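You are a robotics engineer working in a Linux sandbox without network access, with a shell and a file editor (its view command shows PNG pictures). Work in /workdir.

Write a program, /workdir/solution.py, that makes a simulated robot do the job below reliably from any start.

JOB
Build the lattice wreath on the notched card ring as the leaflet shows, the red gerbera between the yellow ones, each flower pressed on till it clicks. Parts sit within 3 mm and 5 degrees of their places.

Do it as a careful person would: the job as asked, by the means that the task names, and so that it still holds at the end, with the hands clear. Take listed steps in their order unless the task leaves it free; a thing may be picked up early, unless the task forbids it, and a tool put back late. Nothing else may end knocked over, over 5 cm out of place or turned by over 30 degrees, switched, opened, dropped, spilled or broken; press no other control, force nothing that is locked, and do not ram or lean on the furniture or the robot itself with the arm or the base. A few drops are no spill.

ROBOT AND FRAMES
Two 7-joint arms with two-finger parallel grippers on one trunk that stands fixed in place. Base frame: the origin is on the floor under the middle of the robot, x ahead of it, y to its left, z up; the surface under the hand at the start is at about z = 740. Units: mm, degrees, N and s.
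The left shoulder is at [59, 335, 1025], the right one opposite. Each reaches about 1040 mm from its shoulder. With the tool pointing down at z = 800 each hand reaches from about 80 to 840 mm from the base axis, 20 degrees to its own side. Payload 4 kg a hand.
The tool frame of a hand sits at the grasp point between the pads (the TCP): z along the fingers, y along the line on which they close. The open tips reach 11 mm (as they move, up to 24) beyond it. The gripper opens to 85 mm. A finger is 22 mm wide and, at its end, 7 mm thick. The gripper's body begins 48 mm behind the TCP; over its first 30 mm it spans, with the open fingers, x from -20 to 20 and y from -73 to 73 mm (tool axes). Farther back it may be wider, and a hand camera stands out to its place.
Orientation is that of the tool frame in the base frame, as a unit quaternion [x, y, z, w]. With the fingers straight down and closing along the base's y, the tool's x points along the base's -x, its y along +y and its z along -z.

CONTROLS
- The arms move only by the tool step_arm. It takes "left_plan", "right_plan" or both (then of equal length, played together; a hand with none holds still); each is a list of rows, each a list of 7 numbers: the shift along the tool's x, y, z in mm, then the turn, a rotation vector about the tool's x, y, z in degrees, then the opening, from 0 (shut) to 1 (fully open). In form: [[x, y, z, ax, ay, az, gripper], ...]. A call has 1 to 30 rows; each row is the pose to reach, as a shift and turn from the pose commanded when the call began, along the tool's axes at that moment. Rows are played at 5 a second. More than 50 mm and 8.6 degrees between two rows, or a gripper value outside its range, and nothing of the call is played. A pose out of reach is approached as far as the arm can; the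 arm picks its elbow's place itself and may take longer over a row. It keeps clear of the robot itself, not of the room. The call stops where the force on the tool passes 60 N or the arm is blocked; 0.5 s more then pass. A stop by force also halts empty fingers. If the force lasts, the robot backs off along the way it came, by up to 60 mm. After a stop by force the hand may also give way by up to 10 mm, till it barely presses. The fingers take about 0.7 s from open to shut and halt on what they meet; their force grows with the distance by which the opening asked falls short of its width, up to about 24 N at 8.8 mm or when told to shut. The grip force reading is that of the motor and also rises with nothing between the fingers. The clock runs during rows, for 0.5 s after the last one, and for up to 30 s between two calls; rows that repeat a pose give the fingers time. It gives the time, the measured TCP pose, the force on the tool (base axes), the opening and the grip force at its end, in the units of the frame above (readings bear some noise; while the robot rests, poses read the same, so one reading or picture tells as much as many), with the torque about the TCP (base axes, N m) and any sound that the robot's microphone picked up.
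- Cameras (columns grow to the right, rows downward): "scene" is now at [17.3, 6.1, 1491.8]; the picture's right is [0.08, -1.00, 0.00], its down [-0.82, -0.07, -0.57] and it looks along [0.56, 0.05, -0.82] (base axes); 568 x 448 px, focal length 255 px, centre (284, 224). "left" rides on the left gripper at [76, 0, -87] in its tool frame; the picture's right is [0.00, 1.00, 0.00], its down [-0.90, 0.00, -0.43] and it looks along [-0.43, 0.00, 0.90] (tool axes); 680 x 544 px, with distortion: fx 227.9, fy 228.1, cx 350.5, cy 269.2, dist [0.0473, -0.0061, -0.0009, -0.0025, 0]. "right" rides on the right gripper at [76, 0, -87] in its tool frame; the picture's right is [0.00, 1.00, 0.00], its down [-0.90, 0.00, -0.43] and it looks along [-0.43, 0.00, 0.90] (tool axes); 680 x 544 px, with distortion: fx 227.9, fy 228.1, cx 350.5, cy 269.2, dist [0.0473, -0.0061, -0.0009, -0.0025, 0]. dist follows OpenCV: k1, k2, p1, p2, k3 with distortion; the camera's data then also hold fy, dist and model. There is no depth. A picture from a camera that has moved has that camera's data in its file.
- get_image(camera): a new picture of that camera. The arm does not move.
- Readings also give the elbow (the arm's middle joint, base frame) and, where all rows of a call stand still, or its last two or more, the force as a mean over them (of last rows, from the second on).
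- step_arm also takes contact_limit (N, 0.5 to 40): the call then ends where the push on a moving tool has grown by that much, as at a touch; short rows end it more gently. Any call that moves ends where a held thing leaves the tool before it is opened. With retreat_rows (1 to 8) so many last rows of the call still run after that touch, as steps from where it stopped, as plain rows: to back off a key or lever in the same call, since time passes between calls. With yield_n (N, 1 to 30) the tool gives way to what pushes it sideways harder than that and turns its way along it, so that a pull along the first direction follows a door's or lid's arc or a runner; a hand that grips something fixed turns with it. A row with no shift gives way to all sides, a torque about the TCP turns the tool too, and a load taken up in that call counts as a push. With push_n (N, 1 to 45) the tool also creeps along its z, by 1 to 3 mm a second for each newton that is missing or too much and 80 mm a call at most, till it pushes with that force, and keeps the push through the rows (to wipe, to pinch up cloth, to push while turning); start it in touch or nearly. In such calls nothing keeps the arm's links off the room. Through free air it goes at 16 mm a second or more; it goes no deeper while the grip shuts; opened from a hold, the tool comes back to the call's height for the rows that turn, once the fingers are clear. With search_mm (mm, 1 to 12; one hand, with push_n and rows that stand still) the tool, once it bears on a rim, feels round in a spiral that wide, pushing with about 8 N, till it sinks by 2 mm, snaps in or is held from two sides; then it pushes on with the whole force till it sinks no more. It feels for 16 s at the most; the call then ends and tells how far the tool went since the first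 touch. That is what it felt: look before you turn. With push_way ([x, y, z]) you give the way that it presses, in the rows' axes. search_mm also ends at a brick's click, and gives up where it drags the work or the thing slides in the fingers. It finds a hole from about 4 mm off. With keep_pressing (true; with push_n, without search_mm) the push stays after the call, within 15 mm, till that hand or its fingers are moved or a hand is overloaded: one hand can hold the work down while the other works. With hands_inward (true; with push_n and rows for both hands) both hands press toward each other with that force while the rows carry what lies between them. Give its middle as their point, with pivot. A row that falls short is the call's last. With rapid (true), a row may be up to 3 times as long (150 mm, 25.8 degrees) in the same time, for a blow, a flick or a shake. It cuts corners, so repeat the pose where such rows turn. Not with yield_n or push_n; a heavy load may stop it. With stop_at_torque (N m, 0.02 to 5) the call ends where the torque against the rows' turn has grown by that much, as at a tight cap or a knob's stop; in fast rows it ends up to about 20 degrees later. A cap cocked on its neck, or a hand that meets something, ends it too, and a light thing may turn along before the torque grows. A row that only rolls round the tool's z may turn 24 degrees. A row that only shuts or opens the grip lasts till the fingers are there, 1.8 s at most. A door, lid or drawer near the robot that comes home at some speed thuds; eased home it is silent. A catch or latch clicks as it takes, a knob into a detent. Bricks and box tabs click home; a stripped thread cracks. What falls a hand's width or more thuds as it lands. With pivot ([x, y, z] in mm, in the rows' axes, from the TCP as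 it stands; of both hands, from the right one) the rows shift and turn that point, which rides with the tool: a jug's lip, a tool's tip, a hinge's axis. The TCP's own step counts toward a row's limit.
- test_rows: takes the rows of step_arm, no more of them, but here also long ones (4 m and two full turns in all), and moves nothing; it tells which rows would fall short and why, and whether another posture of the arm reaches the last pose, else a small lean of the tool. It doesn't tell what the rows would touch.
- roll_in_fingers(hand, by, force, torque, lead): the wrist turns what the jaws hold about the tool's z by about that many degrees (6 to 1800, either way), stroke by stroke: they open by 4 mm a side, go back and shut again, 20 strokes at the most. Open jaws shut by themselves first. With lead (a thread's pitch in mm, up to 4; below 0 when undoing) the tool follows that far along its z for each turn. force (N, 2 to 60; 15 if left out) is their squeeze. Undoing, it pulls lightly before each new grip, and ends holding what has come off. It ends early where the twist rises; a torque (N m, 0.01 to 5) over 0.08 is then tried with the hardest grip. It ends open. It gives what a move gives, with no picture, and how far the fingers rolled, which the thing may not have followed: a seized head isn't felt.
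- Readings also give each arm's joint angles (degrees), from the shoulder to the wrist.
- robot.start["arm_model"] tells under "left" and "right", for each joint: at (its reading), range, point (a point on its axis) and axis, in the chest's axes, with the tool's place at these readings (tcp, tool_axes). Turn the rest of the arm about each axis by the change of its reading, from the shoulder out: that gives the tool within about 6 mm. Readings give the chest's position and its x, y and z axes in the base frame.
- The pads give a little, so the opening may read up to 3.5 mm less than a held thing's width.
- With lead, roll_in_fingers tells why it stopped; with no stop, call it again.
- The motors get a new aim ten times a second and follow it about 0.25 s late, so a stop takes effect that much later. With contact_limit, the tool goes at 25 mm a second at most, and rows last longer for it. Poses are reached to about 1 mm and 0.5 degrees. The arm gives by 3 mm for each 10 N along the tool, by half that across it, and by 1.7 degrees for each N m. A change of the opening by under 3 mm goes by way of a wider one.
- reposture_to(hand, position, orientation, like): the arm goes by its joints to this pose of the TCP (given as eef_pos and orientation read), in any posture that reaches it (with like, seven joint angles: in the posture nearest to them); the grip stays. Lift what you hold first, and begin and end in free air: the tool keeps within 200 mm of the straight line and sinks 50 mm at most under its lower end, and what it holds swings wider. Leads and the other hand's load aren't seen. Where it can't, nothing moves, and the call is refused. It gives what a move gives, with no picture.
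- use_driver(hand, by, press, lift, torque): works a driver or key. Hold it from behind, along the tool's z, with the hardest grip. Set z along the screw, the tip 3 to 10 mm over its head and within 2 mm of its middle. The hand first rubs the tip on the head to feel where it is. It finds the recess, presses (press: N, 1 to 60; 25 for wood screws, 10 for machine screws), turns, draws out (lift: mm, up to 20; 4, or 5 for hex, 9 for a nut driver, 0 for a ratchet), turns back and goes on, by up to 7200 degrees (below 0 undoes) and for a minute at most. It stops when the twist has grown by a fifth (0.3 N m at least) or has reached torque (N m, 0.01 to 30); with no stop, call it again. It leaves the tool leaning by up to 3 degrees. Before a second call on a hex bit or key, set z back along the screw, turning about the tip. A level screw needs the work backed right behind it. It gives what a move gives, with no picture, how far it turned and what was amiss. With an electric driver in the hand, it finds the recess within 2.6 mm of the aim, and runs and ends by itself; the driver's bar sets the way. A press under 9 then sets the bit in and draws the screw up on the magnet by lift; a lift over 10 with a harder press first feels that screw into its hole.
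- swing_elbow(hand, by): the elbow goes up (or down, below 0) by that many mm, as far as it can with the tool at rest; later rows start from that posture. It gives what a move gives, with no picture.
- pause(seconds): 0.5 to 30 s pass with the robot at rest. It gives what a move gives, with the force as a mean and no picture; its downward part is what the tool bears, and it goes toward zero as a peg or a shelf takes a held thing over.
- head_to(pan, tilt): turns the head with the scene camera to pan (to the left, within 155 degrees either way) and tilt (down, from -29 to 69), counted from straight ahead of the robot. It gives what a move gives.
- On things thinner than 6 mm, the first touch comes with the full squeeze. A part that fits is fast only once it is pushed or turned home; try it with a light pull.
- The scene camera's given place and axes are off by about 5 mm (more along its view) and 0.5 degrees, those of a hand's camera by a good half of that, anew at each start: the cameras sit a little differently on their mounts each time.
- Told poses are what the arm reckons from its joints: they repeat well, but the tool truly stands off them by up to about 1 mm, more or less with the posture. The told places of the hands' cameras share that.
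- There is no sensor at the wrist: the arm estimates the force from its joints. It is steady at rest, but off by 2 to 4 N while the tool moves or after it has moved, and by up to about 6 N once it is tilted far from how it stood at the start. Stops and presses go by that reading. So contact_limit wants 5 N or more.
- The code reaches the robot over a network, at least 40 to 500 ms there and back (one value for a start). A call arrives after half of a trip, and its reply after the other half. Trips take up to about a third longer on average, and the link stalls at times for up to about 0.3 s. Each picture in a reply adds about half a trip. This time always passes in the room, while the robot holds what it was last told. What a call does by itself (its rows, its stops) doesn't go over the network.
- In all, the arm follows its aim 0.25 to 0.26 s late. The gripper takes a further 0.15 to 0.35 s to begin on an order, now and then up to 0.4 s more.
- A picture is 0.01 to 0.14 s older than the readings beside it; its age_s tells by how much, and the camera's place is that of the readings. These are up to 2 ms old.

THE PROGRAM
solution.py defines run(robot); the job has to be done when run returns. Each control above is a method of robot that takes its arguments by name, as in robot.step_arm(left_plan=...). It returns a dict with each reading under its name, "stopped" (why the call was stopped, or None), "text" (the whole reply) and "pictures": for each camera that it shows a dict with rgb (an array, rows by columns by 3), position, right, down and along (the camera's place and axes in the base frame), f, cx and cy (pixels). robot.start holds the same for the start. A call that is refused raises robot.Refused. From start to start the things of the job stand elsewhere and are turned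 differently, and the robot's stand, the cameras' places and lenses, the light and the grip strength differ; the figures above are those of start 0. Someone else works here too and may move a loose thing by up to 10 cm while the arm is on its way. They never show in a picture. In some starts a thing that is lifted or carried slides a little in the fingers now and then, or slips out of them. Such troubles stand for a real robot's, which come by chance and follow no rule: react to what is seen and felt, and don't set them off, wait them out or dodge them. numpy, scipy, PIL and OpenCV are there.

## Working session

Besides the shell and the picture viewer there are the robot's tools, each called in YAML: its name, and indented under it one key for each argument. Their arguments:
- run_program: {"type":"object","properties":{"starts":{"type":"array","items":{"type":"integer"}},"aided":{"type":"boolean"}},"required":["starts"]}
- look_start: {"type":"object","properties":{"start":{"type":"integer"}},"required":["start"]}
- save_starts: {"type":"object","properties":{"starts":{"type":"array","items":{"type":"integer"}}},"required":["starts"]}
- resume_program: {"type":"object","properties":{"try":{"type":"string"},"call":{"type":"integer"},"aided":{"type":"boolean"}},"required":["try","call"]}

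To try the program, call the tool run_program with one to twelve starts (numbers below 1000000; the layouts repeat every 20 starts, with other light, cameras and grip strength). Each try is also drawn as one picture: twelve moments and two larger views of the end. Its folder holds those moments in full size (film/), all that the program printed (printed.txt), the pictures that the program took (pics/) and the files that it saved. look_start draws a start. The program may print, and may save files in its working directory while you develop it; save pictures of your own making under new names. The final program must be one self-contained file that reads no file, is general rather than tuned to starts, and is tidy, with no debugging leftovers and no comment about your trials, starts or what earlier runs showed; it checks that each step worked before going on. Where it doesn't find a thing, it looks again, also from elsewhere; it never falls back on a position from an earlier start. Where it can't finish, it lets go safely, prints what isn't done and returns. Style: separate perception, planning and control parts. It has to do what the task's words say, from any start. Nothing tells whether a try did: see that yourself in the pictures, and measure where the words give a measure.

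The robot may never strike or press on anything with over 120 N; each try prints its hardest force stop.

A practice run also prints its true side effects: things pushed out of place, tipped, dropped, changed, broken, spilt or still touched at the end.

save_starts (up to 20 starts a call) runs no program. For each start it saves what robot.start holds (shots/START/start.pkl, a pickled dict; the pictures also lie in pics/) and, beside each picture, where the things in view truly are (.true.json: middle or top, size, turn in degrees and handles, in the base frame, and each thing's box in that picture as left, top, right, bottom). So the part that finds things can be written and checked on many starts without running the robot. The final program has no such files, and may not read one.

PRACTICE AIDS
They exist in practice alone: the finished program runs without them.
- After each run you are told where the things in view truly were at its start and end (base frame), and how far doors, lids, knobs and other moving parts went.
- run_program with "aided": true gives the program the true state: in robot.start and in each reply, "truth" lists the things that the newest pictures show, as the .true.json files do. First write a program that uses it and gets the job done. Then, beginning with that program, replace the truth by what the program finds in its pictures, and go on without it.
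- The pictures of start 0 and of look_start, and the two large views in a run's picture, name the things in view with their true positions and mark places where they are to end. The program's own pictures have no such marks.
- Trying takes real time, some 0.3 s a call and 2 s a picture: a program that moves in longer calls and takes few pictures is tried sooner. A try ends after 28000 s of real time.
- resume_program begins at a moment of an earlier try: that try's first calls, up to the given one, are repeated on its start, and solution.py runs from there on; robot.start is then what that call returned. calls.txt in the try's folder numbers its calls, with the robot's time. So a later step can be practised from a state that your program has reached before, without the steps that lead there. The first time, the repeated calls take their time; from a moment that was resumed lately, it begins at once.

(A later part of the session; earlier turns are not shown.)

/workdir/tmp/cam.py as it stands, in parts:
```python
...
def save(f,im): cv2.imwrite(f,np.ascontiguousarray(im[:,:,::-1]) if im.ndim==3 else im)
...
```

run_program:
  starts: [2024,2030,2031,2032,2033,2034,2035,2038]
  aided: true

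```text
start 2024: the program ran to its end; ended at 687 s after 336 calls; force stops 0; side effects: none; picture: runs/037_start2024/film.png
truly, at the start (base frame, mm): notched card ring middle [379.0, -57.0, 766.0], turned -88.0 degrees; long lattice stick middle [379.0, -241.0, 757.0], turned 1.0 degrees; long lattice stick middle [380.0, -268.0, 757.0], turned 1.0 degrees; long lattice stick middle [380.0, -295.0, 757.0], turned 1.0 degrees; short lattice stick middle [381.0, -403.0, 757.0], turned 1.0 degrees; short lattice stick middle [385.0, -580.0, 743.0], turned -19.0 degrees; long lattice stick middle [380.0, -322.0, 757.0], turned 1.0 degrees; long lattice stick middle [380.0, -349.0, 757.0], turned 1.0 degrees; long lattice stick middle [381.0, -376.0, 757.0], turned 1.0 degrees; short lattice stick middle [381.0, -457.0, 757.0], turned 1.0 degrees; short lattice stick middle [602.0, -401.0, 746.0], turned 82.0 degrees; bronze plait middle [395.0, 298.0, 747.0], turned -89.0 degrees; fern sprig middle [579.0, -11.0, 744.0], turned -99.0 degrees; fern sprig middle [649.0, -21.0, 744.0], turned 85.0 degrees; fern sprig middle [601.0, -174.0, 744.0], turned 40.0 degrees; fern sprig middle [577.0, -495.0, 744.0], turned 102.0 degrees
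truly, at the end (base frame, mm): notched card ring middle [384.0, -57.0, 766.0], turned -88.0 degrees; long lattice stick middle [384.0, -58.0, 748.0], turned 92.0 degrees; long lattice stick middle [422.0, -56.0, 748.0], turned 92.0 degrees; long lattice stick middle [346.0, -58.0, 748.0], turned 92.0 degrees; short lattice stick middle [308.0, -60.0, 748.0], turned 92.0 degrees; short lattice stick middle [383.0, 18.0, 755.0], turned 2.0 degrees; long lattice stick middle [385.0, -57.0, 755.0], turned 1.0 degrees; long lattice stick middle [386.0, -95.0, 755.0], turned 2.0 degrees; long lattice stick middle [383.0, -19.0, 755.0], turned 2.0 degrees; short lattice stick middle [387.0, -133.0, 755.0], turned 2.0 degrees; short lattice stick middle [460.0, -55.0, 748.0], turned 92.0 degrees; bronze plait middle [395.0, 298.0, 747.0], turned -89.0 degrees; fern sprig middle [579.0, -11.0, 744.0], turned -99.0 degrees; fern sprig middle [649.0, -21.0, 744.0], turned 85.0 degrees; fern sprig middle [601.0, -174.0, 744.0], turned 40.0 degrees; fern sprig middle [577.0, -495.0, 744.0], turned 102.0 degrees

start 2030: the program ran to its end; ended at 454 s after 290 calls; force stops 0; side effects: none; picture: runs/037_start2030/film.png
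truly, at the start (base frame, mm): notched card ring middle [442.0, 7.0, 766.0], turned -91.0 degrees; long lattice stick middle [420.0, -177.0, 757.0], turned 2.0 degrees; long lattice stick middle [421.0, -204.0, 757.0], turned 2.0 degrees; long lattice stick middle [422.0, -231.0, 757.0], turned 2.0 degrees; short lattice stick middle [425.0, -338.0, 757.0], turned 2.0 degrees; short lattice stick middle [426.0, -365.0, 757.0], turned 2.0 degrees; long lattice stick middle [423.0, -258.0, 757.0], turned 2.0 degrees; long lattice stick middle [423.0, -284.0, 757.0], turned 2.0 degrees; long lattice stick middle [424.0, -311.0, 757.0], turned 2.0 degrees; short lattice stick middle [427.0, -392.0, 757.0], turned 2.0 degrees; short lattice stick middle [695.0, -334.0, 746.0], turned -109.0 degrees; bronze plait middle [443.0, 389.0, 747.0], turned -86.0 degrees; fern sprig middle [678.0, 150.0, 744.0], turned -112.0 degrees; fern sprig middle [642.0, 16.0, 744.0], turned -104.0 degrees; fern sprig middle [697.0, -193.0, 744.0], turned 170.0 degrees; fern sprig middle [659.0, -419.0, 744.0], turned -173.0 degrees
truly, at the end (base frame, mm): notched card ring middle [438.0, 9.0, 766.0], turned -90.0 degrees; long lattice stick middle [438.0, 47.0, 755.0], turned 0.0 degrees; long lattice stick middle [438.0, 10.0, 748.0], turned 90.0 degrees; long lattice stick middle [476.0, 8.0, 748.0], turned 90.0 degrees; short lattice stick middle [514.0, 9.0, 748.0], turned 90.0 degrees; short lattice stick middle [362.0, 10.0, 748.0], turned 90.0 degrees; long lattice stick middle [400.0, 9.0, 748.0], turned 90.0 degrees; long lattice stick middle [438.0, 9.0, 755.0], turned 0.0 degrees; long lattice stick middle [437.0, -29.0, 755.0], turned 0.0 degrees; short lattice stick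 middle [437.0, -67.0, 755.0], turned 0.0 degrees; short lattice stick middle [438.0, 85.0, 755.0], turned 0.0 degrees; bronze plait middle [443.0, 389.0, 747.0], turned -86.0 degrees; fern sprig middle [678.0, 150.0, 744.0], turned -112.0 degrees; fern sprig middle [642.0, 16.0, 744.0], turned -104.0 degrees; fern sprig middle [697.0, -193.0, 744.0], turned 170.0 degrees; fern sprig middle [659.0, -419.0, 744.0], turned -173.0 degrees

start 2031: the program ran to its end; ended at 571 s after 337 calls; force stops 0; side effects: none; picture: runs/037_start2031/film.png
truly, at the start (base frame, mm): notched card ring middle [397.0, 0.0, 766.0], turned -90.0 degrees; long lattice stick middle [394.0, -185.0, 757.0], turned 6.0 degrees; long lattice stick middle [397.0, -212.0, 757.0], turned 6.0 degrees; long lattice stick middle [399.0, -239.0, 757.0], turned 6.0 degrees; short lattice stick middle [411.0, -346.0, 757.0], turned 6.0 degrees; short lattice stick middle [608.0, -167.0, 748.0], turned -102.0 degrees; long lattice stick middle [402.0, -266.0, 757.0], turned 6.0 degrees; long lattice stick middle [405.0, -293.0, 757.0], turned 6.0 degrees; long lattice stick middle [408.0, -319.0, 757.0], turned 6.0 degrees; short lattice stick middle [382.0, -531.0, 743.0], turned 7.0 degrees; short lattice stick middle [419.0, -427.0, 757.0], turned 6.0 degrees; bronze plait middle [394.0, 334.0, 747.0], turned -91.0 degrees; fern sprig middle [609.0, 107.0, 744.0], turned -91.0 degrees; fern sprig middle [629.0, -101.0, 744.0], turned -86.0 degrees; fern sprig middle [677.0, -322.0, 744.0], turned 24.0 degrees; fern sprig middle [645.0, -416.0, 744.0], turned -14.0 degrees
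truly, at the end (base frame, mm): notched card ring middle [394.0, 0.0, 766.0], turned -90.0 degrees; long lattice stick middle [394.0, 0.0, 748.0], turned 90.0 degrees; long lattice stick middle [431.0, 1.0, 748.0], turned 90.0 degrees; long lattice stick middle [356.0, 0.0, 748.0], turned 90.0 degrees; short lattice stick middle [469.0, 0.0, 748.0], turned 90.0 degrees; short lattice stick middle [317.0, 0.0, 748.0], turned -90.0 degrees; long lattice stick middle [393.0, 0.0, 755.0], turned 0.0 degrees; long lattice stick middle [393.0, -38.0, 755.0], turned 0.0 degrees; long lattice stick middle [394.0, 38.0, 755.0], turned 0.0 degrees; short lattice stick middle [393.0, 76.0, 755.0], turned 0.0 degrees; short lattice stick middle [393.0, -76.0, 755.0], turned 0.0 degrees; bronze plait middle [394.0, 334.0, 747.0], turned -91.0 degrees; fern sprig middle [609.0, 107.0, 744.0], turned -91.0 degrees; fern sprig middle [628.0, -101.0, 744.0], turned -87.0 degrees; fern sprig middle [677.0, -322.0, 744.0], turned 24.0 degrees; fern sprig middle [645.0, -416.0, 744.0], turned -14.0 degrees

start 2032: the program ran to its end; ended at 554 s after 300 calls; force stops 0; side effects: none; picture: runs/037_start2032/film.png
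truly, at the start (base frame, mm): notched card ring middle [537.0, 44.0, 766.0], turned -89.0 degrees; long lattice stick middle [517.0, -143.0, 757.0], turned -1.0 degrees; long lattice stick middle [516.0, -170.0, 757.0], turned -1.0 degrees; long lattice stick middle [516.0, -197.0, 757.0], turned -1.0 degrees; short lattice stick middle [513.0, -305.0, 757.0], turned -1.0 degrees; short lattice stick middle [513.0, -332.0, 757.0], turned -1.0 degrees; long lattice stick middle [515.0, -224.0, 757.0], turned -1.0 degrees; long lattice stick middle [514.0, -251.0, 757.0], turned -1.0 degrees; long lattice stick middle [514.0, -278.0, 757.0], turned -1.0 degrees; short lattice stick middle [777.0, -225.0, 743.0], turned 49.0 degrees; short lattice stick middle [536.0, -471.0, 746.0], turned -77.0 degrees; bronze plait middle [553.0, 389.0, 747.0], turned -94.0 degrees; fern sprig middle [745.0, 171.0, 744.0], turned 91.0 degrees; fern sprig middle [728.0, 21.0, 744.0], turned -82.0 degrees; fern sprig middle [769.0, -195.0, 744.0], turned 32.0 degrees; fern sprig middle [717.0, -366.0, 744.0], turned 163.0 degrees
truly, at the end (base frame, mm): notched card ring middle [538.0, 44.0, 766.0], turned -90.0 degrees; long lattice stick middle [538.0, 44.0, 748.0], turned -90.0 degrees; long lattice stick middle [576.0, 44.0, 748.0], turned -90.0 degrees; long lattice stick middle [500.0, 44.0, 748.0], turned 90.0 degrees; short lattice stick middle [614.0, 44.0, 748.0], turned -90.0 degrees; short lattice stick middle [462.0, 44.0, 748.0], turned 90.0 degrees; long lattice stick middle [538.0, 44.0, 755.0], turned 0.0 degrees; long lattice stick middle [538.0, 6.0, 755.0], turned 0.0 degrees; long lattice stick middle [538.0, 82.0, 755.0], turned 0.0 degrees; short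 lattice stick middle [538.0, 120.0, 755.0], turned 0.0 degrees; short lattice stick middle [539.0, -32.0, 755.0], turned -180.0 degrees; bronze plait middle [553.0, 389.0, 747.0], turned -94.0 degrees; fern sprig middle [745.0, 171.0, 744.0], turned 91.0 degrees; fern sprig middle [728.0, 21.0, 744.0], turned -82.0 degrees; fern sprig middle [769.0, -195.0, 744.0], turned 32.0 degrees; fern sprig middle [717.0, -366.0, 744.0], turned 163.0 degrees

start 2033: the program ran to its end; ended at 500 s after 301 calls; force stops 0; side effects: none; picture: runs/037_start2033/film.png
truly, at the start (base frame, mm): notched card ring middle [485.0, 142.0, 766.0], turned -90.0 degrees; long lattice stick middle [487.0, -49.0, 757.0], turned -1.0 degrees; long lattice stick middle [486.0, -76.0, 757.0], turned -1.0 degrees; long lattice stick middle [486.0, -103.0, 757.0], turned -1.0 degrees; short lattice stick middle [679.0, -377.0, 743.0], turned 112.0 degrees; short lattice stick middle [752.0, -274.0, 743.0], turned 74.0 degrees; long lattice stick middle [485.0, -130.0, 757.0], turned -1.0 degrees; long lattice stick middle [485.0, -157.0, 757.0], turned -1.0 degrees; long lattice stick middle [484.0, -184.0, 757.0], turned -1.0 degrees; short lattice stick middle [473.0, -403.0, 743.0], turned 161.0 degrees; short lattice stick middle [482.0, -292.0, 757.0], turned -1.0 degrees; bronze plait middle [486.0, 488.0, 747.0], turned -90.0 degrees; fern sprig middle [721.0, 414.0, 744.0], turned 44.0 degrees; fern sprig middle [700.0, 81.0, 744.0], turned 93.0 degrees; fern sprig middle [702.0, -59.0, 744.0], turned 118.0 degrees; fern sprig middle [666.0, -273.0, 744.0], turned 108.0 degrees
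truly, at the end (base frame, mm): notched card ring middle [486.0, 145.0, 766.0], turned -89.0 degrees; long lattice stick middle [486.0, 107.0, 755.0], turned 1.0 degrees; long lattice stick middle [485.0, 183.0, 755.0], turned 1.0 degrees; long lattice stick middle [485.0, 144.0, 748.0], turned -89.0 degrees; short lattice stick middle [488.0, 69.0, 755.0], turned 1.0 degrees; short lattice stick middle [486.0, 221.0, 755.0], turned -179.0 degrees; long lattice stick middle [524.0, 146.0, 748.0], turned -89.0 degrees; long lattice stick middle [448.0, 144.0, 748.0], turned 90.0 degrees; long lattice stick middle [486.0, 145.0, 755.0], turned -179.0 degrees; short lattice stick middle [410.0, 144.0, 748.0], turned -89.0 degrees; short lattice stick middle [562.0, 144.0, 748.0], turned -89.0 degrees; bronze plait middle [486.0, 488.0, 747.0], turned -90.0 degrees; fern sprig middle [721.0, 414.0, 744.0], turned 44.0 degrees; fern sprig middle [700.0, 81.0, 744.0], turned 93.0 degrees; fern sprig middle [702.0, -59.0, 744.0], turned 118.0 degrees; fern sprig middle [666.0, -273.0, 744.0], turned 108.0 degrees

start 2034: the program ran to its end; ended at 663 s after 363 calls; force stops 0; side effects: none; picture: runs/037_start2034/film.png
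truly, at the start (base frame, mm): notched card ring middle [382.0, 146.0, 766.0], turned -89.0 degrees; long lattice stick middle [376.0, -38.0, 757.0], turned 4.0 degrees; long lattice stick middle [378.0, -65.0, 757.0], turned 4.0 degrees; long lattice stick middle [380.0, -92.0, 757.0], turned 4.0 degrees; short lattice stick middle [387.0, -199.0, 757.0], turned 4.0 degrees; short lattice stick middle [636.0, -139.0, 743.0], turned 106.0 degrees; long lattice stick middle [381.0, -119.0, 757.0], turned 4.0 degrees; long lattice stick middle [383.0, -146.0, 757.0], turned 4.0 degrees; long lattice stick middle [385.0, -172.0, 757.0], turned 4.0 degrees; short lattice stick middle [390.0, -253.0, 757.0], turned 4.0 degrees; short lattice stick middle [344.0, -377.0, 743.0], turned -161.0 degrees; bronze plait middle [401.0, 482.0, 747.0], turned -89.0 degrees; fern sprig middle [667.0, 302.0, 744.0], turned 87.0 degrees; fern sprig middle [601.0, 86.0, 744.0], turned -72.0 degrees; fern sprig middle [638.0, -59.0, 749.0], turned -16.0 degrees; fern sprig middle [557.0, -290.0, 744.0], turned -86.0 degrees
truly, at the end (base frame, mm): notched card ring middle [378.0, 145.0, 766.0], turned -88.0 degrees; long lattice stick middle [378.0, 145.0, 755.0], turned 2.0 degrees; long lattice stick middle [377.0, 183.0, 755.0], turned 2.0 degrees; long lattice stick middle [378.0, 145.0, 748.0], turned 92.0 degrees; short lattice stick middle [454.0, 147.0, 748.0], turned -88.0 degrees; short lattice stick middle [381.0, 70.0, 755.0], turned -178.0 degrees; long lattice stick middle [416.0, 147.0, 748.0], turned 92.0 degrees; long lattice stick middle [340.0, 143.0, 748.0], turned 92.0 degrees; long lattice stick middle [379.0, 107.0, 755.0], turned -178.0 degrees; short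 lattice stick middle [303.0, 143.0, 748.0], turned 92.0 degrees; short lattice stick middle [375.0, 221.0, 755.0], turned 2.0 degrees; bronze plait middle [401.0, 482.0, 747.0], turned -89.0 degrees; fern sprig middle [667.0, 302.0, 744.0], turned 87.0 degrees; fern sprig middle [601.0, 86.0, 744.0], turned -72.0 degrees; fern sprig middle [557.0, -164.0, 744.0], turned 90.0 degrees; fern sprig middle [557.0, -290.0, 744.0], turned -86.0 degrees

start 2035: the program ran to its end; ended at 2187 s after 1323 calls; force stops 0; side effects: none; picture: runs/037_start2035/film.png
truly, at the start (base frame, mm): notched card ring middle [497.0, 50.0, 766.0], turned -90.0 degrees; long lattice stick middle [464.0, -156.0, 757.0], turned 0.0 degrees; long lattice stick middle [464.0, -183.0, 757.0], turned 0.0 degrees; long lattice stick middle [464.0, -210.0, 757.0], turned 0.0 degrees; short lattice stick middle [680.0, -222.0, 743.0], turned -104.0 degrees; short lattice stick middle [463.0, -345.0, 757.0], turned 0.0 degrees; long lattice stick middle [464.0, -237.0, 757.0], turned 0.0 degrees; long lattice stick middle [464.0, -264.0, 757.0], turned 0.0 degrees; long lattice stick middle [464.0, -291.0, 757.0], turned 0.0 degrees; short lattice stick middle [463.0, -372.0, 757.0], turned 0.0 degrees; short lattice stick middle [618.0, -462.0, 743.0], turned 11.0 degrees; bronze plait middle [507.0, 393.0, 747.0], turned -97.0 degrees; fern sprig middle [711.0, 149.0, 744.0], turned -60.0 degrees; fern sprig middle [714.0, -94.0, 747.0], turned 118.0 degrees; fern sprig middle [734.0, -233.0, 744.0], turned 8.0 degrees; fern sprig middle [722.0, -364.0, 744.0], turned -94.0 degrees
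truly, at the end (base frame, mm): notched card ring middle [497.0, 50.0, 766.0], turned -90.0 degrees; long lattice stick middle [464.0, -155.0, 757.0], turned 0.0 degrees; long lattice stick middle [497.0, 50.0, 748.0], turned 90.0 degrees; long lattice stick middle [535.0, 51.0, 748.0], turned 90.0 degrees; short lattice stick middle [680.0, -222.0, 743.0], turned -104.0 degrees; short lattice stick middle [463.0, -344.0, 757.0], turned 0.0 degrees; long lattice stick middle [464.0, -236.0, 757.0], turned 0.0 degrees; long lattice stick middle [464.0, -263.0, 757.0], turned 0.0 degrees; long lattice stick middle [463.0, -290.0, 757.0], turned 0.0 degrees; short lattice stick middle [463.0, -371.0, 757.0], turned 0.0 degrees; short lattice stick middle [618.0, -462.0, 743.0], turned 11.0 degrees; bronze plait middle [507.0, 393.0, 747.0], turned -97.0 degrees; fern sprig middle [711.0, 149.0, 744.0], turned -60.0 degrees; fern sprig middle [714.0, -94.0, 747.0], turned 118.0 degrees; fern sprig middle [734.0, -233.0, 744.0], turned 8.0 degrees; fern sprig middle [722.0, -364.0, 744.0], turned -94.0 degrees

start 2038: the program ran to its end; ended at 437 s after 245 calls; force stops 0; side effects: none; picture: runs/037_start2038/film.png
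truly, at the start (base frame, mm): notched card ring middle [497.0, 0.0, 766.0], turned -90.0 degrees; long lattice stick middle [474.0, -184.0, 757.0], turned -3.0 degrees; long lattice stick middle [473.0, -211.0, 757.0], turned -3.0 degrees; long lattice stick middle [471.0, -238.0, 757.0], turned -3.0 degrees; short lattice stick middle [466.0, -346.0, 757.0], turned -3.0 degrees; short lattice stick middle [772.0, -336.0, 747.0], turned 26.0 degrees; long lattice stick middle [470.0, -265.0, 757.0], turned -3.0 degrees; long lattice stick middle [469.0, -292.0, 757.0], turned -3.0 degrees; long lattice stick middle [467.0, -319.0, 757.0], turned -3.0 degrees; short lattice stick middle [488.0, -520.0, 743.0], turned 174.0 degrees; short lattice stick middle [462.0, -427.0, 757.0], turned -3.0 degrees; bronze plait middle [479.0, 351.0, 747.0], turned -92.0 degrees; fern sprig middle [705.0, 169.0, 744.0], turned -82.0 degrees; fern sprig middle [717.0, -20.0, 744.0], turned -66.0 degrees; fern sprig middle [716.0, -191.0, 744.0], turned -177.0 degrees; fern sprig middle [775.0, -326.0, 744.0], turned 80.0 degrees
truly, at the end (base frame, mm): notched card ring middle [495.0, -1.0, 766.0], turned -90.0 degrees; long lattice stick middle [495.0, -1.0, 748.0], turned 90.0 degrees; long lattice stick middle [533.0, 0.0, 748.0], turned 90.0 degrees; long lattice stick middle [457.0, -2.0, 748.0], turned 90.0 degrees; short lattice stick middle [571.0, -1.0, 748.0], turned 90.0 degrees; short lattice stick middle [494.0, -77.0, 755.0], turned -180.0 degrees; long lattice stick middle [495.0, -2.0, 755.0], turned 0.0 degrees; long lattice stick middle [495.0, -39.0, 755.0], turned 0.0 degrees; long lattice stick middle [495.0, 37.0, 755.0], turned 0.0 degrees; short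 lattice stick middle [419.0, -1.0, 748.0], turned -90.0 degrees; short lattice stick middle [494.0, 75.0, 755.0], turned 0.0 degrees; bronze plait middle [479.0, 351.0, 747.0], turned -92.0 degrees; fern sprig middle [705.0, 169.0, 744.0], turned -82.0 degrees; fern sprig middle [717.0, -20.0, 744.0], turned -66.0 degrees; fern sprig middle [716.0, -191.0, 744.0], turned -177.0 degrees; fern sprig middle [775.0, -326.0, 744.0], turned 80.0 degrees
```

```bash
cd /workdir; for d in runs/037_*; do echo == $d; grep -c "FORCED" $d/printed.txt; grep -E "^Trouble|^Stopped" $d/printed.txt | sort | uniq -c; done; cat y.sh; grep -E "FORCED|Trouble|seen|done" runs/037_start2035/printed.txt | cut -c1-170 | head -70
```

```text
== runs/037_start2024
8
      1 Stopped: LATTICE DONE. Not done: plait (1), ferns (4), flowers (5).
      5 Trouble with a long stick: it slipped out of the fingers
      3 Trouble with a short stick: it slipped out of the fingers
== runs/037_start2030
5
      1 Stopped: LATTICE DONE. Not done: plait (1), ferns (4), flowers (5).
      3 Trouble with a long stick: it slipped out of the fingers
      2 Trouble with a short stick: it slipped out of the fingers
== runs/037_start2031
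8
      1 Stopped: LATTICE DONE. Not done: plait (1), ferns (4), flowers (5).
      5 Trouble with a long stick: it slipped out of the fingers
      3 Trouble with a short stick: it slipped out of the fingers
== runs/037_start2032
6
      1 Stopped: LATTICE DONE. Not done: plait (1), ferns (4), flowers (5).
      5 Trouble with a long stick: it slipped out of the fingers
      1 Trouble with a short stick: it slipped out of the fingers
== runs/037_start2033
5
      1 Stopped: LATTICE DONE. Not done: plait (1), ferns (4), flowers (5).
      3 Trouble with a long stick: it slipped out of the fingers
      2 Trouble with a short stick: it slipped out of the fingers
== runs/037_start2034
9
      1 Stopped: LATTICE DONE. Not done: plait (1), ferns (4), flowers (5).
      6 Trouble with a long stick: it slipped out of the fingers
      3 Trouble with a short stick: it slipped out of the fingers
== runs/037_start2035
0
      1 Stopped: a long stick failed 12 times. Not done: sticks (8), plait (1), ferns (4), flowers (5).
      4 Trouble with a long stick: it isn't where it was seen
      7 Trouble with a long stick: none is to be seen
     10 Trouble with a long stick: none lies free
      1 Trouble with a long stick: the fingers closed to 12 mm, not 7
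== runs/037_start2038
3
      1 Stopped: LATTICE DONE. Not done: plait (1), ferns (4), flowers (5).
      2 Trouble with a long stick: it slipped out of the fingers
      1 Trouble with a short stick: it slipped out of the fingers
#!/bin/bash
# compact log between two call numbers: y.sh RUNFOLDER a b [max]
grep -E "FORCED|Trouble|seen|grasp|PUT|done|stopped in|NUDGE" /workdir/runs/$1/printed.txt | awk -F'#' -v A=$2 -v B=$3 '{split($2,a," "); if ($0 ~ /^Trouble/) {if (p) print} else if (a[1]>=A && a[1]<=B) {p=1; print} else p=0}' | sed -E 's/step_arm stopped in row.*\[\(/touch /; s/true-est \[[^]]*\]/T/; s/ L 0.0//; s/\.[0-9]*//g; s/ +/ /g; s/ fern//; s/\[ /[/g; s/ \]/]/g; s/Trouble with a/!/; s/lean \[-?0 -?0 -?0\]//; s/MAKESHIFT/M/; s/something is in the way of the fingers/in the way/' | cut -c1-110 | awk '{if ($2=="seen" && last=="seen") next; last=$2; print}' | head -${4:-60}
#20 t=32.7 done the set-up of the left hand; ring [497.12  50.74] -0.10 true-est [-0.12 -0.74  0.  ] yaw -90.0 tilt 0
#36 t=65.8 done the set-up of the right hand; ring [496.97  50.37] 0.05 true-est [ 0.03 -0.37  0.  ] yaw -90.0 tilt 0
  #42 seen right short [ 481.76 -262.79  757.51] yaw -0.6 tilt 1.0 L 228.4 true-est [-18.76 -82.21  -0.51] yaw 0.0 tilt 0
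  #48 seen right short [ 480.36 -263.03  757.08] yaw -0.4 tilt 0.6 L 231.6 true-est [-17.36 -81.97  -0.08] yaw 0.0 tilt 0
  #54 seen right stick [ 493.55 -154.64  758.31] yaw -0.8 tilt 0.0 L 206.0 true-est [-29.55  -1.36  -1.31] yaw 0.0 tilt 0
  #58 seen right short [ 480.48 -262.99  757.09] yaw -0.6 tilt 0.9 L 231.3 true-est [-17.48 -82.01  -0.09] yaw 0.0 tilt 0
  #64 seen right short [ 482.9  -290.37  757.69] yaw -0.4 tilt 0.6 L 226.6 true-est [-19.9  -54.63  -0.69] yaw 0.0 tilt 0
  #68 seen right stick [ 493.21 -263.3   757.83] yaw -0.0 tilt 1.3 L 205.2 true-est [-29.21  -0.7   -0.83] yaw 0.0 tilt 0
  #74 seen right stick [ 493.95 -290.42  757.27] yaw -0.3 tilt 0.8 L 204.4 true-est [-29.95  -0.58  -0.27] yaw 0.0 tilt 0
  #80 seen right short [ 483.04 -290.51  758.92] yaw -0.3 tilt 0.6 L 225.5 true-est [-20.04 -54.49  -1.92] yaw 0.0 tilt 0
  #84 seen right short [ 480.99 -263.09  758.01] yaw -0.5 tilt 0.3 L 230.4 true-est [-17.99 -81.91  -1.01] yaw 0.0 tilt 0
  #95 seen left long [ 468.67 -182.53  758.52] yaw -0.4 tilt 0.7 L 256.3 true-est [-4.67 -0.47 -1.52] yaw 0.0 tilt 0
#107 t=188.8 done a long stick; ring [497.31  50.52] -0.11 true-est [-0.31 -0.52  0.  ] yaw -90.0 tilt 0
  #114 seen right short [ 476.75 -235.54  758.1 ] yaw -0.5 tilt 0.7 L 238.3 true-est [ -13.75 -109.46   -1.1 ] yaw 0.0 tilt 0
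  #118 seen right stick [ 493.93 -262.7   757.88] yaw -0.4 tilt 0.5 L 203.7 true-est [-30.93  -1.3   -0.88] yaw 0.0 tilt 0
  #122 seen right short [ 481.21 -289.62  757.92] yaw -0.4 tilt 0.6 L 228.8 true-est [-18.21 -55.38  -0.92] yaw 0.0 tilt 0
  #128 seen right short [ 479.23 -235.6   757.88] yaw -0.2 tilt 0.8 L 233.3 true-est [ -16.23 -109.4    -0.88] yaw 0.0 tilt 0
  #132 seen right stick [ 493.37 -262.62  758.03] yaw -0.4 tilt 0.5 L 204.6 true-est [-30.37  -1.38  -1.03] yaw 0.0 tilt 0
  #138 seen right stick [ 475.87 -208.48  757.29] yaw -0.6 tilt 0.5 L 240.9 true-est [-12.87  -1.52  -0.29] yaw 0.0 tilt 0
  #142 seen right stick [ 494.4  -289.56  757.77] yaw -0.5 tilt 0.4 L 202.8 true-est [-31.4   -1.44  -0.77] yaw 0.0 tilt 0
  #146 seen right short [ 480.22 -235.6   757.82] yaw -0.4 tilt 0.5 L 230.7 true-est [ -17.22 -109.4    -0.82] yaw 0.0 tilt 0
  #152 seen right stick [ 472.74 -235.33  757.38] yaw -0.4 tilt 0.7 L 245.8 true-est [-9.74 -1.67 -0.38] yaw 0.0 tilt 0
  #158 seen right stick [ 493.77 -262.47  757.48] yaw -0.5 tilt 0.5 L 205.1 true-est [-30.77  -1.53  -0.48] yaw 0.0 tilt 0
  #162 seen right stick [ 493.23 -289.67  758.11] yaw -0.5 tilt 0.7 L 204.2 true-est [-30.23  -1.33  -1.11] yaw 0.0 tilt 0
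  #166 seen right short [ 479.72 -235.36  757.02] yaw -0.5 tilt 0.8 L 232.7 true-est [ -16.72 -109.64   -0.02] yaw 0.0 tilt 0
Trouble with a long stick: none lies free
  #172 seen right short [ 480.22 -262.49  757.9 ] yaw -0.3 tilt 0.8 L 231.4 true-est [-17.22 -82.51  -0.9 ] yaw 0.0 tilt 0
  #176 seen right stick [ 494.07 -235.74  757.12] yaw -0.3 tilt 1.1 L 203.7 true-est [-31.07  -1.26  -0.12] yaw 0.0 tilt 0
  #182 seen right short [ 482.45 -289.35  758.  ] yaw -0.4 tilt 0.6 L 226.9 true-est [-19.45 -55.65  -1.  ] yaw 0.0 tilt 0
  #188 seen right short [ 478.8  -262.37  756.91] yaw -0.5 tilt 0.8 L 234.3 true-est [-15.8  -82.63   0.09] yaw 0.0 tilt 0
  #198 seen right short [ 476.56 -154.26  759.94] yaw -0.7 tilt 0.3 L 238.1 true-est [ -13.56 -190.74   -2.94] yaw 0.0 tilt 0
  #204 seen right stick [ 491.61 -289.27  757.35] yaw -0.5 tilt 0.7 L 208.6 true-est [-28.61  -1.73  -0.35] yaw 0.0 tilt 0
  #210 seen right stick [ 494.11 -289.75  757.22] yaw -0.3 tilt 1.0 L 203.7 true-est [-31.11  -1.25  -0.22] yaw 0.0 tilt 0
  #220 seen right stick [ 494.89 -153.28  759.06] yaw -1.5 tilt 0.7 L 202.3 true-est [-31.89  -2.72  -2.06] yaw 0.0 tilt 0
  #230 seen right stick [ 492.53 -154.28  759.08] yaw -0.7 tilt 0.1 L 207.2 true-est [-29.53  -1.72  -2.08] yaw 0.0 tilt 0
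  #236 seen right stick [ 473.79 -208.95  758.84] yaw 0.1 tilt 0.5 L 245.4 true-est [-10.79  -1.05  -1.84] yaw 0.0 tilt 0
  #242 seen right short [ 482.11 -262.47  757.46] yaw -0.5 tilt 0.4 L 227.6 true-est [-19.11 -82.53  -0.46] yaw 0.0 tilt 0
  #252 seen right short [ 488.09 -153.94  759.2 ] yaw -0.8 tilt 0.3 L 216.5 true-est [ -25.09 -191.06   -2.2 ] yaw 0.0 tilt 0
Trouble with a long stick: none lies free
  #262 seen right stick [ 472.85 -208.84  758.12] yaw -0.1 tilt 0.1 L 247.2 true-est [-9.85 -1.16 -1.12] yaw 0.0 tilt 0
  #268 seen right short [ 476.96 -208.7   757.61] yaw -0.2 tilt 0.9 L 238.5 true-est [ -13.96 -136.3    -0.61] yaw 0.0 tilt 0
  #274 seen right short [ 480.09 -208.57  758.09] yaw -0.4 tilt 0.3 L 232.3 true-est [ -17.09 -136.43   -1.09] yaw 0.0 tilt 0
  #284 seen right stick [ 493.94 -154.04  757.59] yaw -0.8 tilt 0.6 L 204.9 true-est [-30.94  -1.96  -0.59] yaw 0.0 tilt 0
Trouble with a long stick: it isn't where it was seen
Trouble with a long stick: it isn't where it was seen
  #330 seen right stick [ 494.85 -154.44  758.65] yaw -0.7 tilt 0.2 L 202.7 true-est [-31.85  -1.56  -1.65] yaw 0.0 tilt 0
Trouble with a long stick: none is to be seen
  #352 seen right stick [ 495.31 -154.01  758.63] yaw -0.8 tilt 0.2 L 201.8 true-est [-32.31  -1.99  -1.63] yaw 0.0 tilt 0
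  #356 seen right stick [ 473.09 -235.7   758.02] yaw -0.5 tilt 0.9 L 244.9 true-est [-10.09  -1.3   -1.02] yaw 0.0 tilt 0
  #360 seen right stick [ 492.03 -289.52  757.69] yaw -0.4 tilt 0.4 L 207.7 true-est [-29.03  -1.48  -0.69] yaw 0.0 tilt 0
  #366 seen right short [ 481.03 -289.39  757.81] yaw -0.4 tilt 0.8 L 228.6 true-est [-18.03 -55.61  -0.81] yaw 0.0 tilt 0
  #372 seen right stick [ 475.96 -208.5   758.06] yaw -0.3 tilt 0.2 L 240.8 true-est [-12.96  -1.5   -1.06] yaw 0.0 tilt 0
  #376 seen right stick [ 494.47 -262.65  757.76] yaw -0.4 tilt 0.5 L 202.9 true-est [-31.47  -1.35  -0.76] yaw 0.0 tilt 0
  #380 seen right short [ 479.09 -235.43  758.22] yaw -0.6 tilt 0.6 L 233.3 true-est [ -16.09 -109.57   -1.22] yaw 0.0 tilt 0
  #384 seen right stick [ 493.43 -289.3   757.13] yaw -0.6 tilt 0.8 L 205.4 true-est [-30.43  -1.7   -0.13] yaw 0.0 tilt 0
  #390 seen right short [ 480.41 -208.29  758.09] yaw -0.5 tilt 0.2 L 230.8 true-est [ -17.41 -136.71   -1.09] yaw 0.0 tilt 0
  #394 seen right stick [ 475.14 -235.68  757.96] yaw -0.3 tilt 0.3 L 241.0 true-est [-12.14  -1.32  -0.96] yaw 0.0 tilt 0
  #398 seen right short [ 481.86 -289.91  757.1 ] yaw -0.2 tilt 1.0 L 227.9 true-est [-18.86 -55.09  -0.1 ] yaw 0.0 tilt 0
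  #404 seen right stick [ 474.7  -235.55  757.48] yaw -0.4 tilt 0.5 L 242.6 true-est [-11.7   -1.45  -0.48] yaw 0.0 tilt 0
Trouble with a long stick: none lies free
  #410 seen right stick [ 491.23 -262.55  757.41] yaw -0.7 tilt 0.2 L 209.3 true-est [-28.23  -1.45  -0.41] yaw 0.0 tilt 0
  #414 seen right stick [ 473.37 -235.63  757.8 ] yaw -0.3 tilt 0.3 L 244.6 true-est [-10.37  -1.37  -0.8 ] yaw 0.0 tilt 0
  #418 seen right stick [ 494.   -289.82  758.25] yaw -0.4 tilt 0.7 L 203.0 true-est [-31.    -1.18  -1.25] yaw 0.0 tilt 0
  #424 seen right stick [ 494.29 -235.76  757.68] yaw -0.4 tilt 0.7 L 203.5 true-est [-31.29  -1.24  -0.68] yaw 0.0 tilt 0
  #428 seen right short [ 481.86 -289.26  758.33] yaw -0.4 tilt 0.8 L 227.1 true-est [-18.86 -55.74  -1.33] yaw 0.0 tilt 0
  #438 seen right stick [ 494.23 -154.08  758.19] yaw -0.6 tilt 0.6 L 204.5 true-est [-31.23  -1.92  -1.19] yaw 0.0 tilt 0
  #444 seen right stick [ 474.58 -208.55  758.02] yaw -0.3 tilt 0.4 L 242.9 true-est [-11.58  -1.45  -1.02] yaw 0.0 tilt 0
  #448 seen right short [ 479.49 -262.29  757.25] yaw -0.6 tilt 0.7 L 233.3 true-est [-16.49 -82.71  -0.25] yaw 0.0 tilt 0
  #454 seen right stick [ 473.   -208.39  757.87] yaw -0.4 tilt 0.6 L 245.2 true-est [-10.    -1.61  -0.87] yaw 0.0 tilt 0
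  #458 seen right stick [ 494.45 -262.5   757.83] yaw -0.5 tilt 0.7 L 203.4 true-est [-31.45  -1.5   -0.83] yaw 0.0 tilt 0
```

```bash
cd /workdir; cat tmp/tl.py; cat src/b_view.py; python3 -c "
from PIL import Image, ImageDraw
import glob
fs=sorted(glob.glob('runs/037_start2035/pics/0*.png'))
print([f.split('/')[-1] for f in fs])
fs=[f for f in fs if 'right' in f]
fs=[fs[0]]+fs[7:12]
W=Image.new('RGB',(3*680,2*544))
for i,f in enumerate(fs):
    im=Image.open(f).convert('RGB')
    ImageDraw.Draw(im).text((5,5),f[-14:],fill=(255,0,0))
    W.paste(im,((i%3)*680,(i//3)*544))
W.save('tmp/o.png')
"
```

```text
import pickle,json,time,glob,os,sys
from sol import *
import sol
from cam import load,save,loadpic
np.set_printoptions(suppress=True,precision=2,linewidth=200)
def start(s):
    d=pickle.load(open(f'../shots/{s}/start.pkl','rb'));T={}
    for c in ['scene','left','right']:
        for t in json.load(open(f'../shots/{s}/pics/000_{c}.true.json'))['things']: T[(t['name'],tuple(t['centre']))]=t
    return {c:View(p,opening=None if c=='scene' else 85) for c,p in d['pictures'].items()},list(T.values())
def named(T,n): return [t for t in T if n in t['name']]
def tile(I,n):
    I=[np.dstack([i]*3) if i.ndim==2 else i for i in I];I=[(np.clip(i,0,1)*255).astype(np.uint8) if i.dtype!=np.uint8 else i for i in I]
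    I+=[I[0]*0]*(-len(I)%n);return np.vstack([np.hstack(I[i:i+n]) for i in range(0,len(I),n)])
def looks(run):
    """list of dicts with 'view' (lazy) for a run folder"""
    d=sorted(glob.glob(f'../runs/{run}*'),key=len)[0]
    L=pickle.load(open(d+'/log.pkl','rb'))
    F={h:sorted([f for f in glob.glob(d+f'/pics/*_{h}.png') if not f.split('/')[-1].startswith('000')],key=lambda f:int(f.split('/')[-1].split('_')[0])) for h in SIDE}
    k={h:0 for h in SIDE}
    for l in L:
        h=l['hand']
        j=k[h]
        while j<len(F[h]) and np.abs(np.array(json.load(open(F[h][j][:-4]+'.json'))['position'])-l['told']).max()>0.2: j+=1
        if j<len(F[h]): l['file']=F[h][j];k[h]=j+1
        else: l['file']=None
    return {l['n']:l for l in L}
def V(l): return View(loadpic(l['file']),l['mount'],l['he'],l['w'])
def G(l): k,f,n=l['guess'];return Part(k,Frame(*f),n)
def RG(l): return Frame(*l['ring'])
def draw(v,P,im=None,c=(255,0,0),s=1):
    im=cv2.resize(v.rgb,None,fx=s,fy=s,interpolation=cv2.INTER_CUBIC) if im is None else im
    px=(v.project(np.array(P,float))+.5)*s-.5
    for p in px.reshape(-1,2): cv2.circle(im,tuple((p*16).round().astype(int)),24,c,-1,cv2.LINE_AA,4)
    return im
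def tstick(t):
    L=STICK_LENGTH['long' if 'long' in t['name'] else 'short'];c=np.array(t['centre'],float);h=heading(float(t['yaw']));return c-h*L/2,c+h*L/2
# ======================================================================================
# Perception: pictures
# ======================================================================================

def blur(image, sigma):
    return cv2.GaussianBlur(np.asarray(image, np.float32), (0, 0), sigma)


def ramp(values, low, high):
    return np.clip((values - low) / (high - low), 0, 1).astype(np.float32)


def correlate(image, kernel):
    return cv2.filter2D(np.asarray(image, np.float32), -1, kernel.astype(np.float32),
                        borderType=cv2.BORDER_CONSTANT)


def band(inner, outer, scale, extent=None):
    """A kernel that averages over the distances from inner to outer."""
    half = int(np.ceil((extent or outer) * scale)) + 1
    radius = np.hypot(*np.mgrid[-half:half + 1, -half:half + 1])
    kernel = np.clip(outer * scale - radius + 0.5, 0, 1)
    if inner > 0:
        kernel = kernel * np.clip(radius - inner * scale + 0.5, 0, 1)
    return kernel / kernel.sum()


def row_peaks(scores):
    """For each row: where it is highest, to a fraction of a step, and how high."""
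    index = scores[:, 1:-1].argmax(axis=1) + 1
    before, top, after = (scores[np.arange(len(scores)), index + k] for k in (-1, 0, 1))
    fraction = np.clip((before - after) / (2 * (before - 2 * top + after) - 1e-9), -1, 1)
    return index + fraction, np.where(top >= np.maximum(before, after), top, 0.0)


def descend(cost, starts, stride, precision):
    """Minimises a rough cost from each of these starts; the best result has x and fun."""
    corners = stride * np.vstack([np.zeros(len(starts[0])), np.eye(len(starts[0]))])
    results = [minimize(cost, start, method="Nelder-Mead",
                        options=dict(initial_simplex=start + corners, xatol=precision, fatol=0.01))
               for start in starts]
    return min(results, key=lambda result: result.fun)


class Grid:
    """Evenly spaced points on a frame's x-y plane: rows along x, columns along y."""

    def __init__(self, frame, half_x, half_y, scale):
        self.frame, self.scale = frame, scale
        self.x, self.y = (np.arange(-int(half * scale), int(half * scale) + 1) / scale
                          for half in (half_x, half_y))
        self.points = (frame.origin + self.x[:, None, None] * frame.axes[:, 0]
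                       + self.y[None, :, None] * frame.axes[:, 1])

    def within(self, reach):
        """The cells that are no farther from the middle than this, along x and along y."""
        return np.hypot(self.x[:, None] / (reach[0] + 1), self.y / (reach[1] + 1)) < 1

    def peak(self, score):
        """The point with the highest score, and that score."""
        inner = score[1:-1, 1:-1]
        i, j = np.unravel_index(inner.argmax(), inner.shape)
        (di, dj), _ = row_peaks(np.array([score[i:i + 3, j + 1], score[i + 1, j:j + 3]]))
        point = self.frame([self.x[i] + di / self.scale, self.y[j] + dj / self.scale, 0])
        return point, float(inner[i, j])

    def peaks(self, score, least, apart):
        """The cells with the locally highest scores, best first."""
        size = 2 * int(apart * self.scale) + 1
        tops = (score >= ndimage.maximum_filter(score, size)) & (score > least)
        return sorted(map(tuple, np.argwhere(tops)), key=lambda cell: -score[cell])


class View:
    """A picture with its camera. Colours are taken relative to the table's green."""

    def __init__(self, picture, cast, mount=np.zeros(6), height_error=0.0, opening=None):
        self.rgb, self.cast = np.asarray(picture["rgb"]), cast
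        self.focal = np.array([picture["f"], picture.get("fy", picture["f"])], float)
        self.middle = np.array([picture["cx"], picture["cy"]], float) - 0.5
        self.distortion = np.array(picture.get("dist", np.zeros(5)), float)
        self.opening = opening
        axes = np.column_stack([picture["right"], picture["down"], picture["along"]])
        self.told = Frame(picture["position"] - UP * height_error, turn(turn_vector(axes)))
        self.tool = self.told @ Frame(CAMERA_PLACE, CAMERA_AXES).inverse()
        self.camera = self.mounted(mount)

    def mounted(self, mount):
        """The camera's frame if it is so far off its nominal seat."""
        return self.told @ Frame(mount[:3], turn(mount[3:]))

    def project(self, points, camera=None):
        camera = camera or self.camera
        local = (points - camera.origin) @ camera.axes
        depth = np.maximum(local[..., 2], 1e-3)
        x, y = np.clip(local[..., 0] / depth, -2, 2), np.clip(local[..., 1] / depth, -2, 2)
        k1, k2, p1, p2, k3 = self.distortion
        r2 = x * x + y * y
        gain = 1 + r2 * (k1 + r2 * (k2 + r2 * k3))
        bent = [x * gain + 2 * p1 * x * y + p2 * (r2 + 2 * x * x),
                y * gain + 2 * p2 * x * y + p1 * (r2 + 2 * y * y)]
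        return np.stack(bent, axis=-1) * self.focal + self.middle

    @staticmethod
    def read(image, pixels):
        return cv2.remap(image, pixels.astype(np.float32), None, cv2.INTER_LINEAR)

    def sample(self, points, *images):
        """The images' values at a two-dimensional array of points in space."""
        pixels = self.project(points)
        values = [self.read(image, pixels) for image in images]
        return values if len(values) > 1 else values[0]

    def footprint(self, height, scale):
        """A level grid over what the picture shows well enough."""
        drop = self.camera.origin[2] - TABLE
        ahead = self.camera.origin + self.camera.axes[:, 2] * drop
        half = min(1.5 * drop, 750.0)
        return Grid(Frame.level(at_height(ahead, height), 0), half, half, scale)

    @cached_property
    def clear(self):
        """One where the picture shows the room, zero on the gripper and the border."""
        mask = np.zeros(self.rgb.shape[:2], np.float32)
        mask[2:-2, 2:-2] = 1
        if self.opening is None:
            return mask
        half, tip = self.opening / 2, tip_reach(self.opening)
        boxes = [(12.5, half - 0.5, half + 9, tip - 40, tip + 1),
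                 (11, half + 5, half + 17, tip - 45, tip - 3),
                 (17, half - 0.5, half + 30, tip - 52, tip - 36),
                 (22, half * 0.6 - 1, half + 38, tip - 75, tip - 46),
                 (25, 0, 110, -90, -46)]
        for side in (-1, 1):
            for x, y0, y1, z0, z1 in boxes:
                corners = [[a, side * b, c] for a in (-x, x) for b in (y0, y1) for c in (z0, z1)]
                pixels = self.project(self.tool(corners)).round().astype(np.int32)
                cv2.fillConvexPoly(mask, cv2.convexHull(pixels), 0)
        return mask

    @cached_property
    def smooth(self):
        return blur(self.rgb, 0.6)

    @cached_property
    def table_colour(self):
        some = self.smooth[::3, ::3][self.clear[::3, ::3] > 0]
        red, green, blue = (np.log(some + 8) - self.cast).T
        table = ((green > red + 0.015) & (green > blue + 0.05) & (green < blue + 0.36)
                 & (green > 4.2) & (green < 5.55) & (some[:, 0] < 235))
        return np.median(some[table] if table.sum() > 50 else some, axis=0)

    @cached_property
    def relative(self):
        """The logarithm of each colour channel over that of the table."""
        return np.log((self.smooth + 8) / (self.table_colour + 8))

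    @cached_property
    def warm(self):
        """Red over green: high on card, wood, brass and petals."""
        return (self.relative[..., 0] - self.relative[..., 1]) * self.clear

    @cached_property
    def rich(self):
        """Green over blue: high on what is yellow or leaf green, below zero on white."""
        return (self.relative[..., 1] - self.relative[..., 2]) * self.clear

    @cached_property
    def bright(self):
        return self.smooth[..., 0] * 0.7 + self.smooth[..., 1] * 0.3

    @cached_property
    def straw(self):
        """About zero on the table and one on a stick, on its lit side as on its shaded one."""
        weights = np.array([2, 0, -1], np.float32)
        table = self.table_colour @ weights
        return (self.smooth @ weights - table) / np.clip(350 - table, 90, 1.6 * table) * self.clear

    @cached_property
    def greener(self):
        """Green less red, without the camera's cast, which fades out in the highlights."""
        red, green = self.smooth[..., 0], self.smooth[..., 1]
        return green - red * np.exp(-self.cast[0] * ramp(red, 235, 195))

    @cached_property
    def leafy(self):
        """Near one on the ferns."""
        return (ramp(self.rich - 1.2 * self.warm, 0.06, 0.18) * ramp(self.greener, 4, 12)
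                * ramp(self.warm - 0.2 * np.minimum(self.rich, 0.3), 0.07, 0.02))

    @cached_property
    def woven(self):
        """Near one on the plait, which is brown and has a grain in all directions."""
        down, right = np.gradient(self.relative[..., 0])
        xx, yy, xy = (blur(a * b, 1.2) for a, b in ((down, down), (right, right), (down, right)))
        grain = np.sqrt(np.maximum((xx + yy) / 2 - np.hypot((xx - yy) / 2, xy), 0))
        return blur(ramp(grain, 0.015, 0.05) * ramp(self.warm, 0.1, 0.2)
                    * ramp(self.rich - self.warm, 0.08, -0.02), 1.5)

    @cached_property
    def bare(self):
        """Near one on the bare table."""
        return ramp(np.hypot(1.3 * self.warm, self.rich), 0.17, 0.11) * self.clear


def colour_cast(picture):
    """The logarithms of a camera's colour gains, from the table in front of the robot.

    A cast makes colours warmer or colder; the table stays greener than floor and paper.
    """
    view = View(picture, np.zeros(3))
    ahead = Grid(Frame.level(at_height([500, 0], 0), 0), 220, 500, 0.25)
    logs = np.log(view.sample(ahead.points, blur(view.rgb, 1.5)).reshape(-1, 3) + 8)
    tints = logs - logs[:, 1:2]
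    as_green = np.abs((tints - TABLE_TINT) @ [0.65, 0, 1]) < 0.16
    tints = tints[as_green & (logs[:, 1] > 4.2) & (logs.max(axis=1) < 5.55)]
    table = max((tints[np.abs(tints[:, 0] - red) < 0.04] for red in np.arange(-0.6, 0.25, 0.01)),
                key=len)
    return np.median(table, axis=0) - TABLE_TINT if len(table) > 100 else np.zeros(3)


def triangulate(views, points):
    """The point nearest to the sight lines through these points, and their miss."""
    across = [np.eye(3) - np.outer(ray, ray)
              for ray in (unit(p - view.camera.origin) for view, p in zip(views, points))]
    point = np.linalg.solve(sum(across), sum(m @ p for m, p in zip(across, points)))
    return point, max(np.linalg.norm(m @ (point - p)) for m, p in zip(across, points))


def resting_point(view, point, height):
    """A triangulated point, put at this height if it is about there: it then lies flat."""
    return seen_at(view, point, height) if point[2] < TABLE + height + 4 else point


def seen_at(view, point, height):
    """Where the sight line through a point is so high over the table."""
    eye = view.camera.origin
    return eye + (point - eye) * (TABLE + height - eye[2]) / (point[2] - eye[2])


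['000_left.png', '000_right.png', '000_scene.png', '005_scene.png', '007_scene.png', '009_left.png', '014_left.png', '017_left.png', '019_left.png', '022_left.png', '024_left.png', '029_right.png', '034_right.png', '037_right.png', '039_right.png', '042_right.png', '044_right.png', '047_right.png', '050_right.png', '052_right.png', '055_right.png', '057_right.png', '060_right.png', '062_right.png', '065_right.png', '067_right.png', '069_right.png', '072_right.png', '074_right.png', '077_right.png', '079_right.png', '081_right.png', '083_right.png', '086_right.png', '089_right.png', '091_right.png', '093_right.png', '096_right.png', '098_right.png']
```

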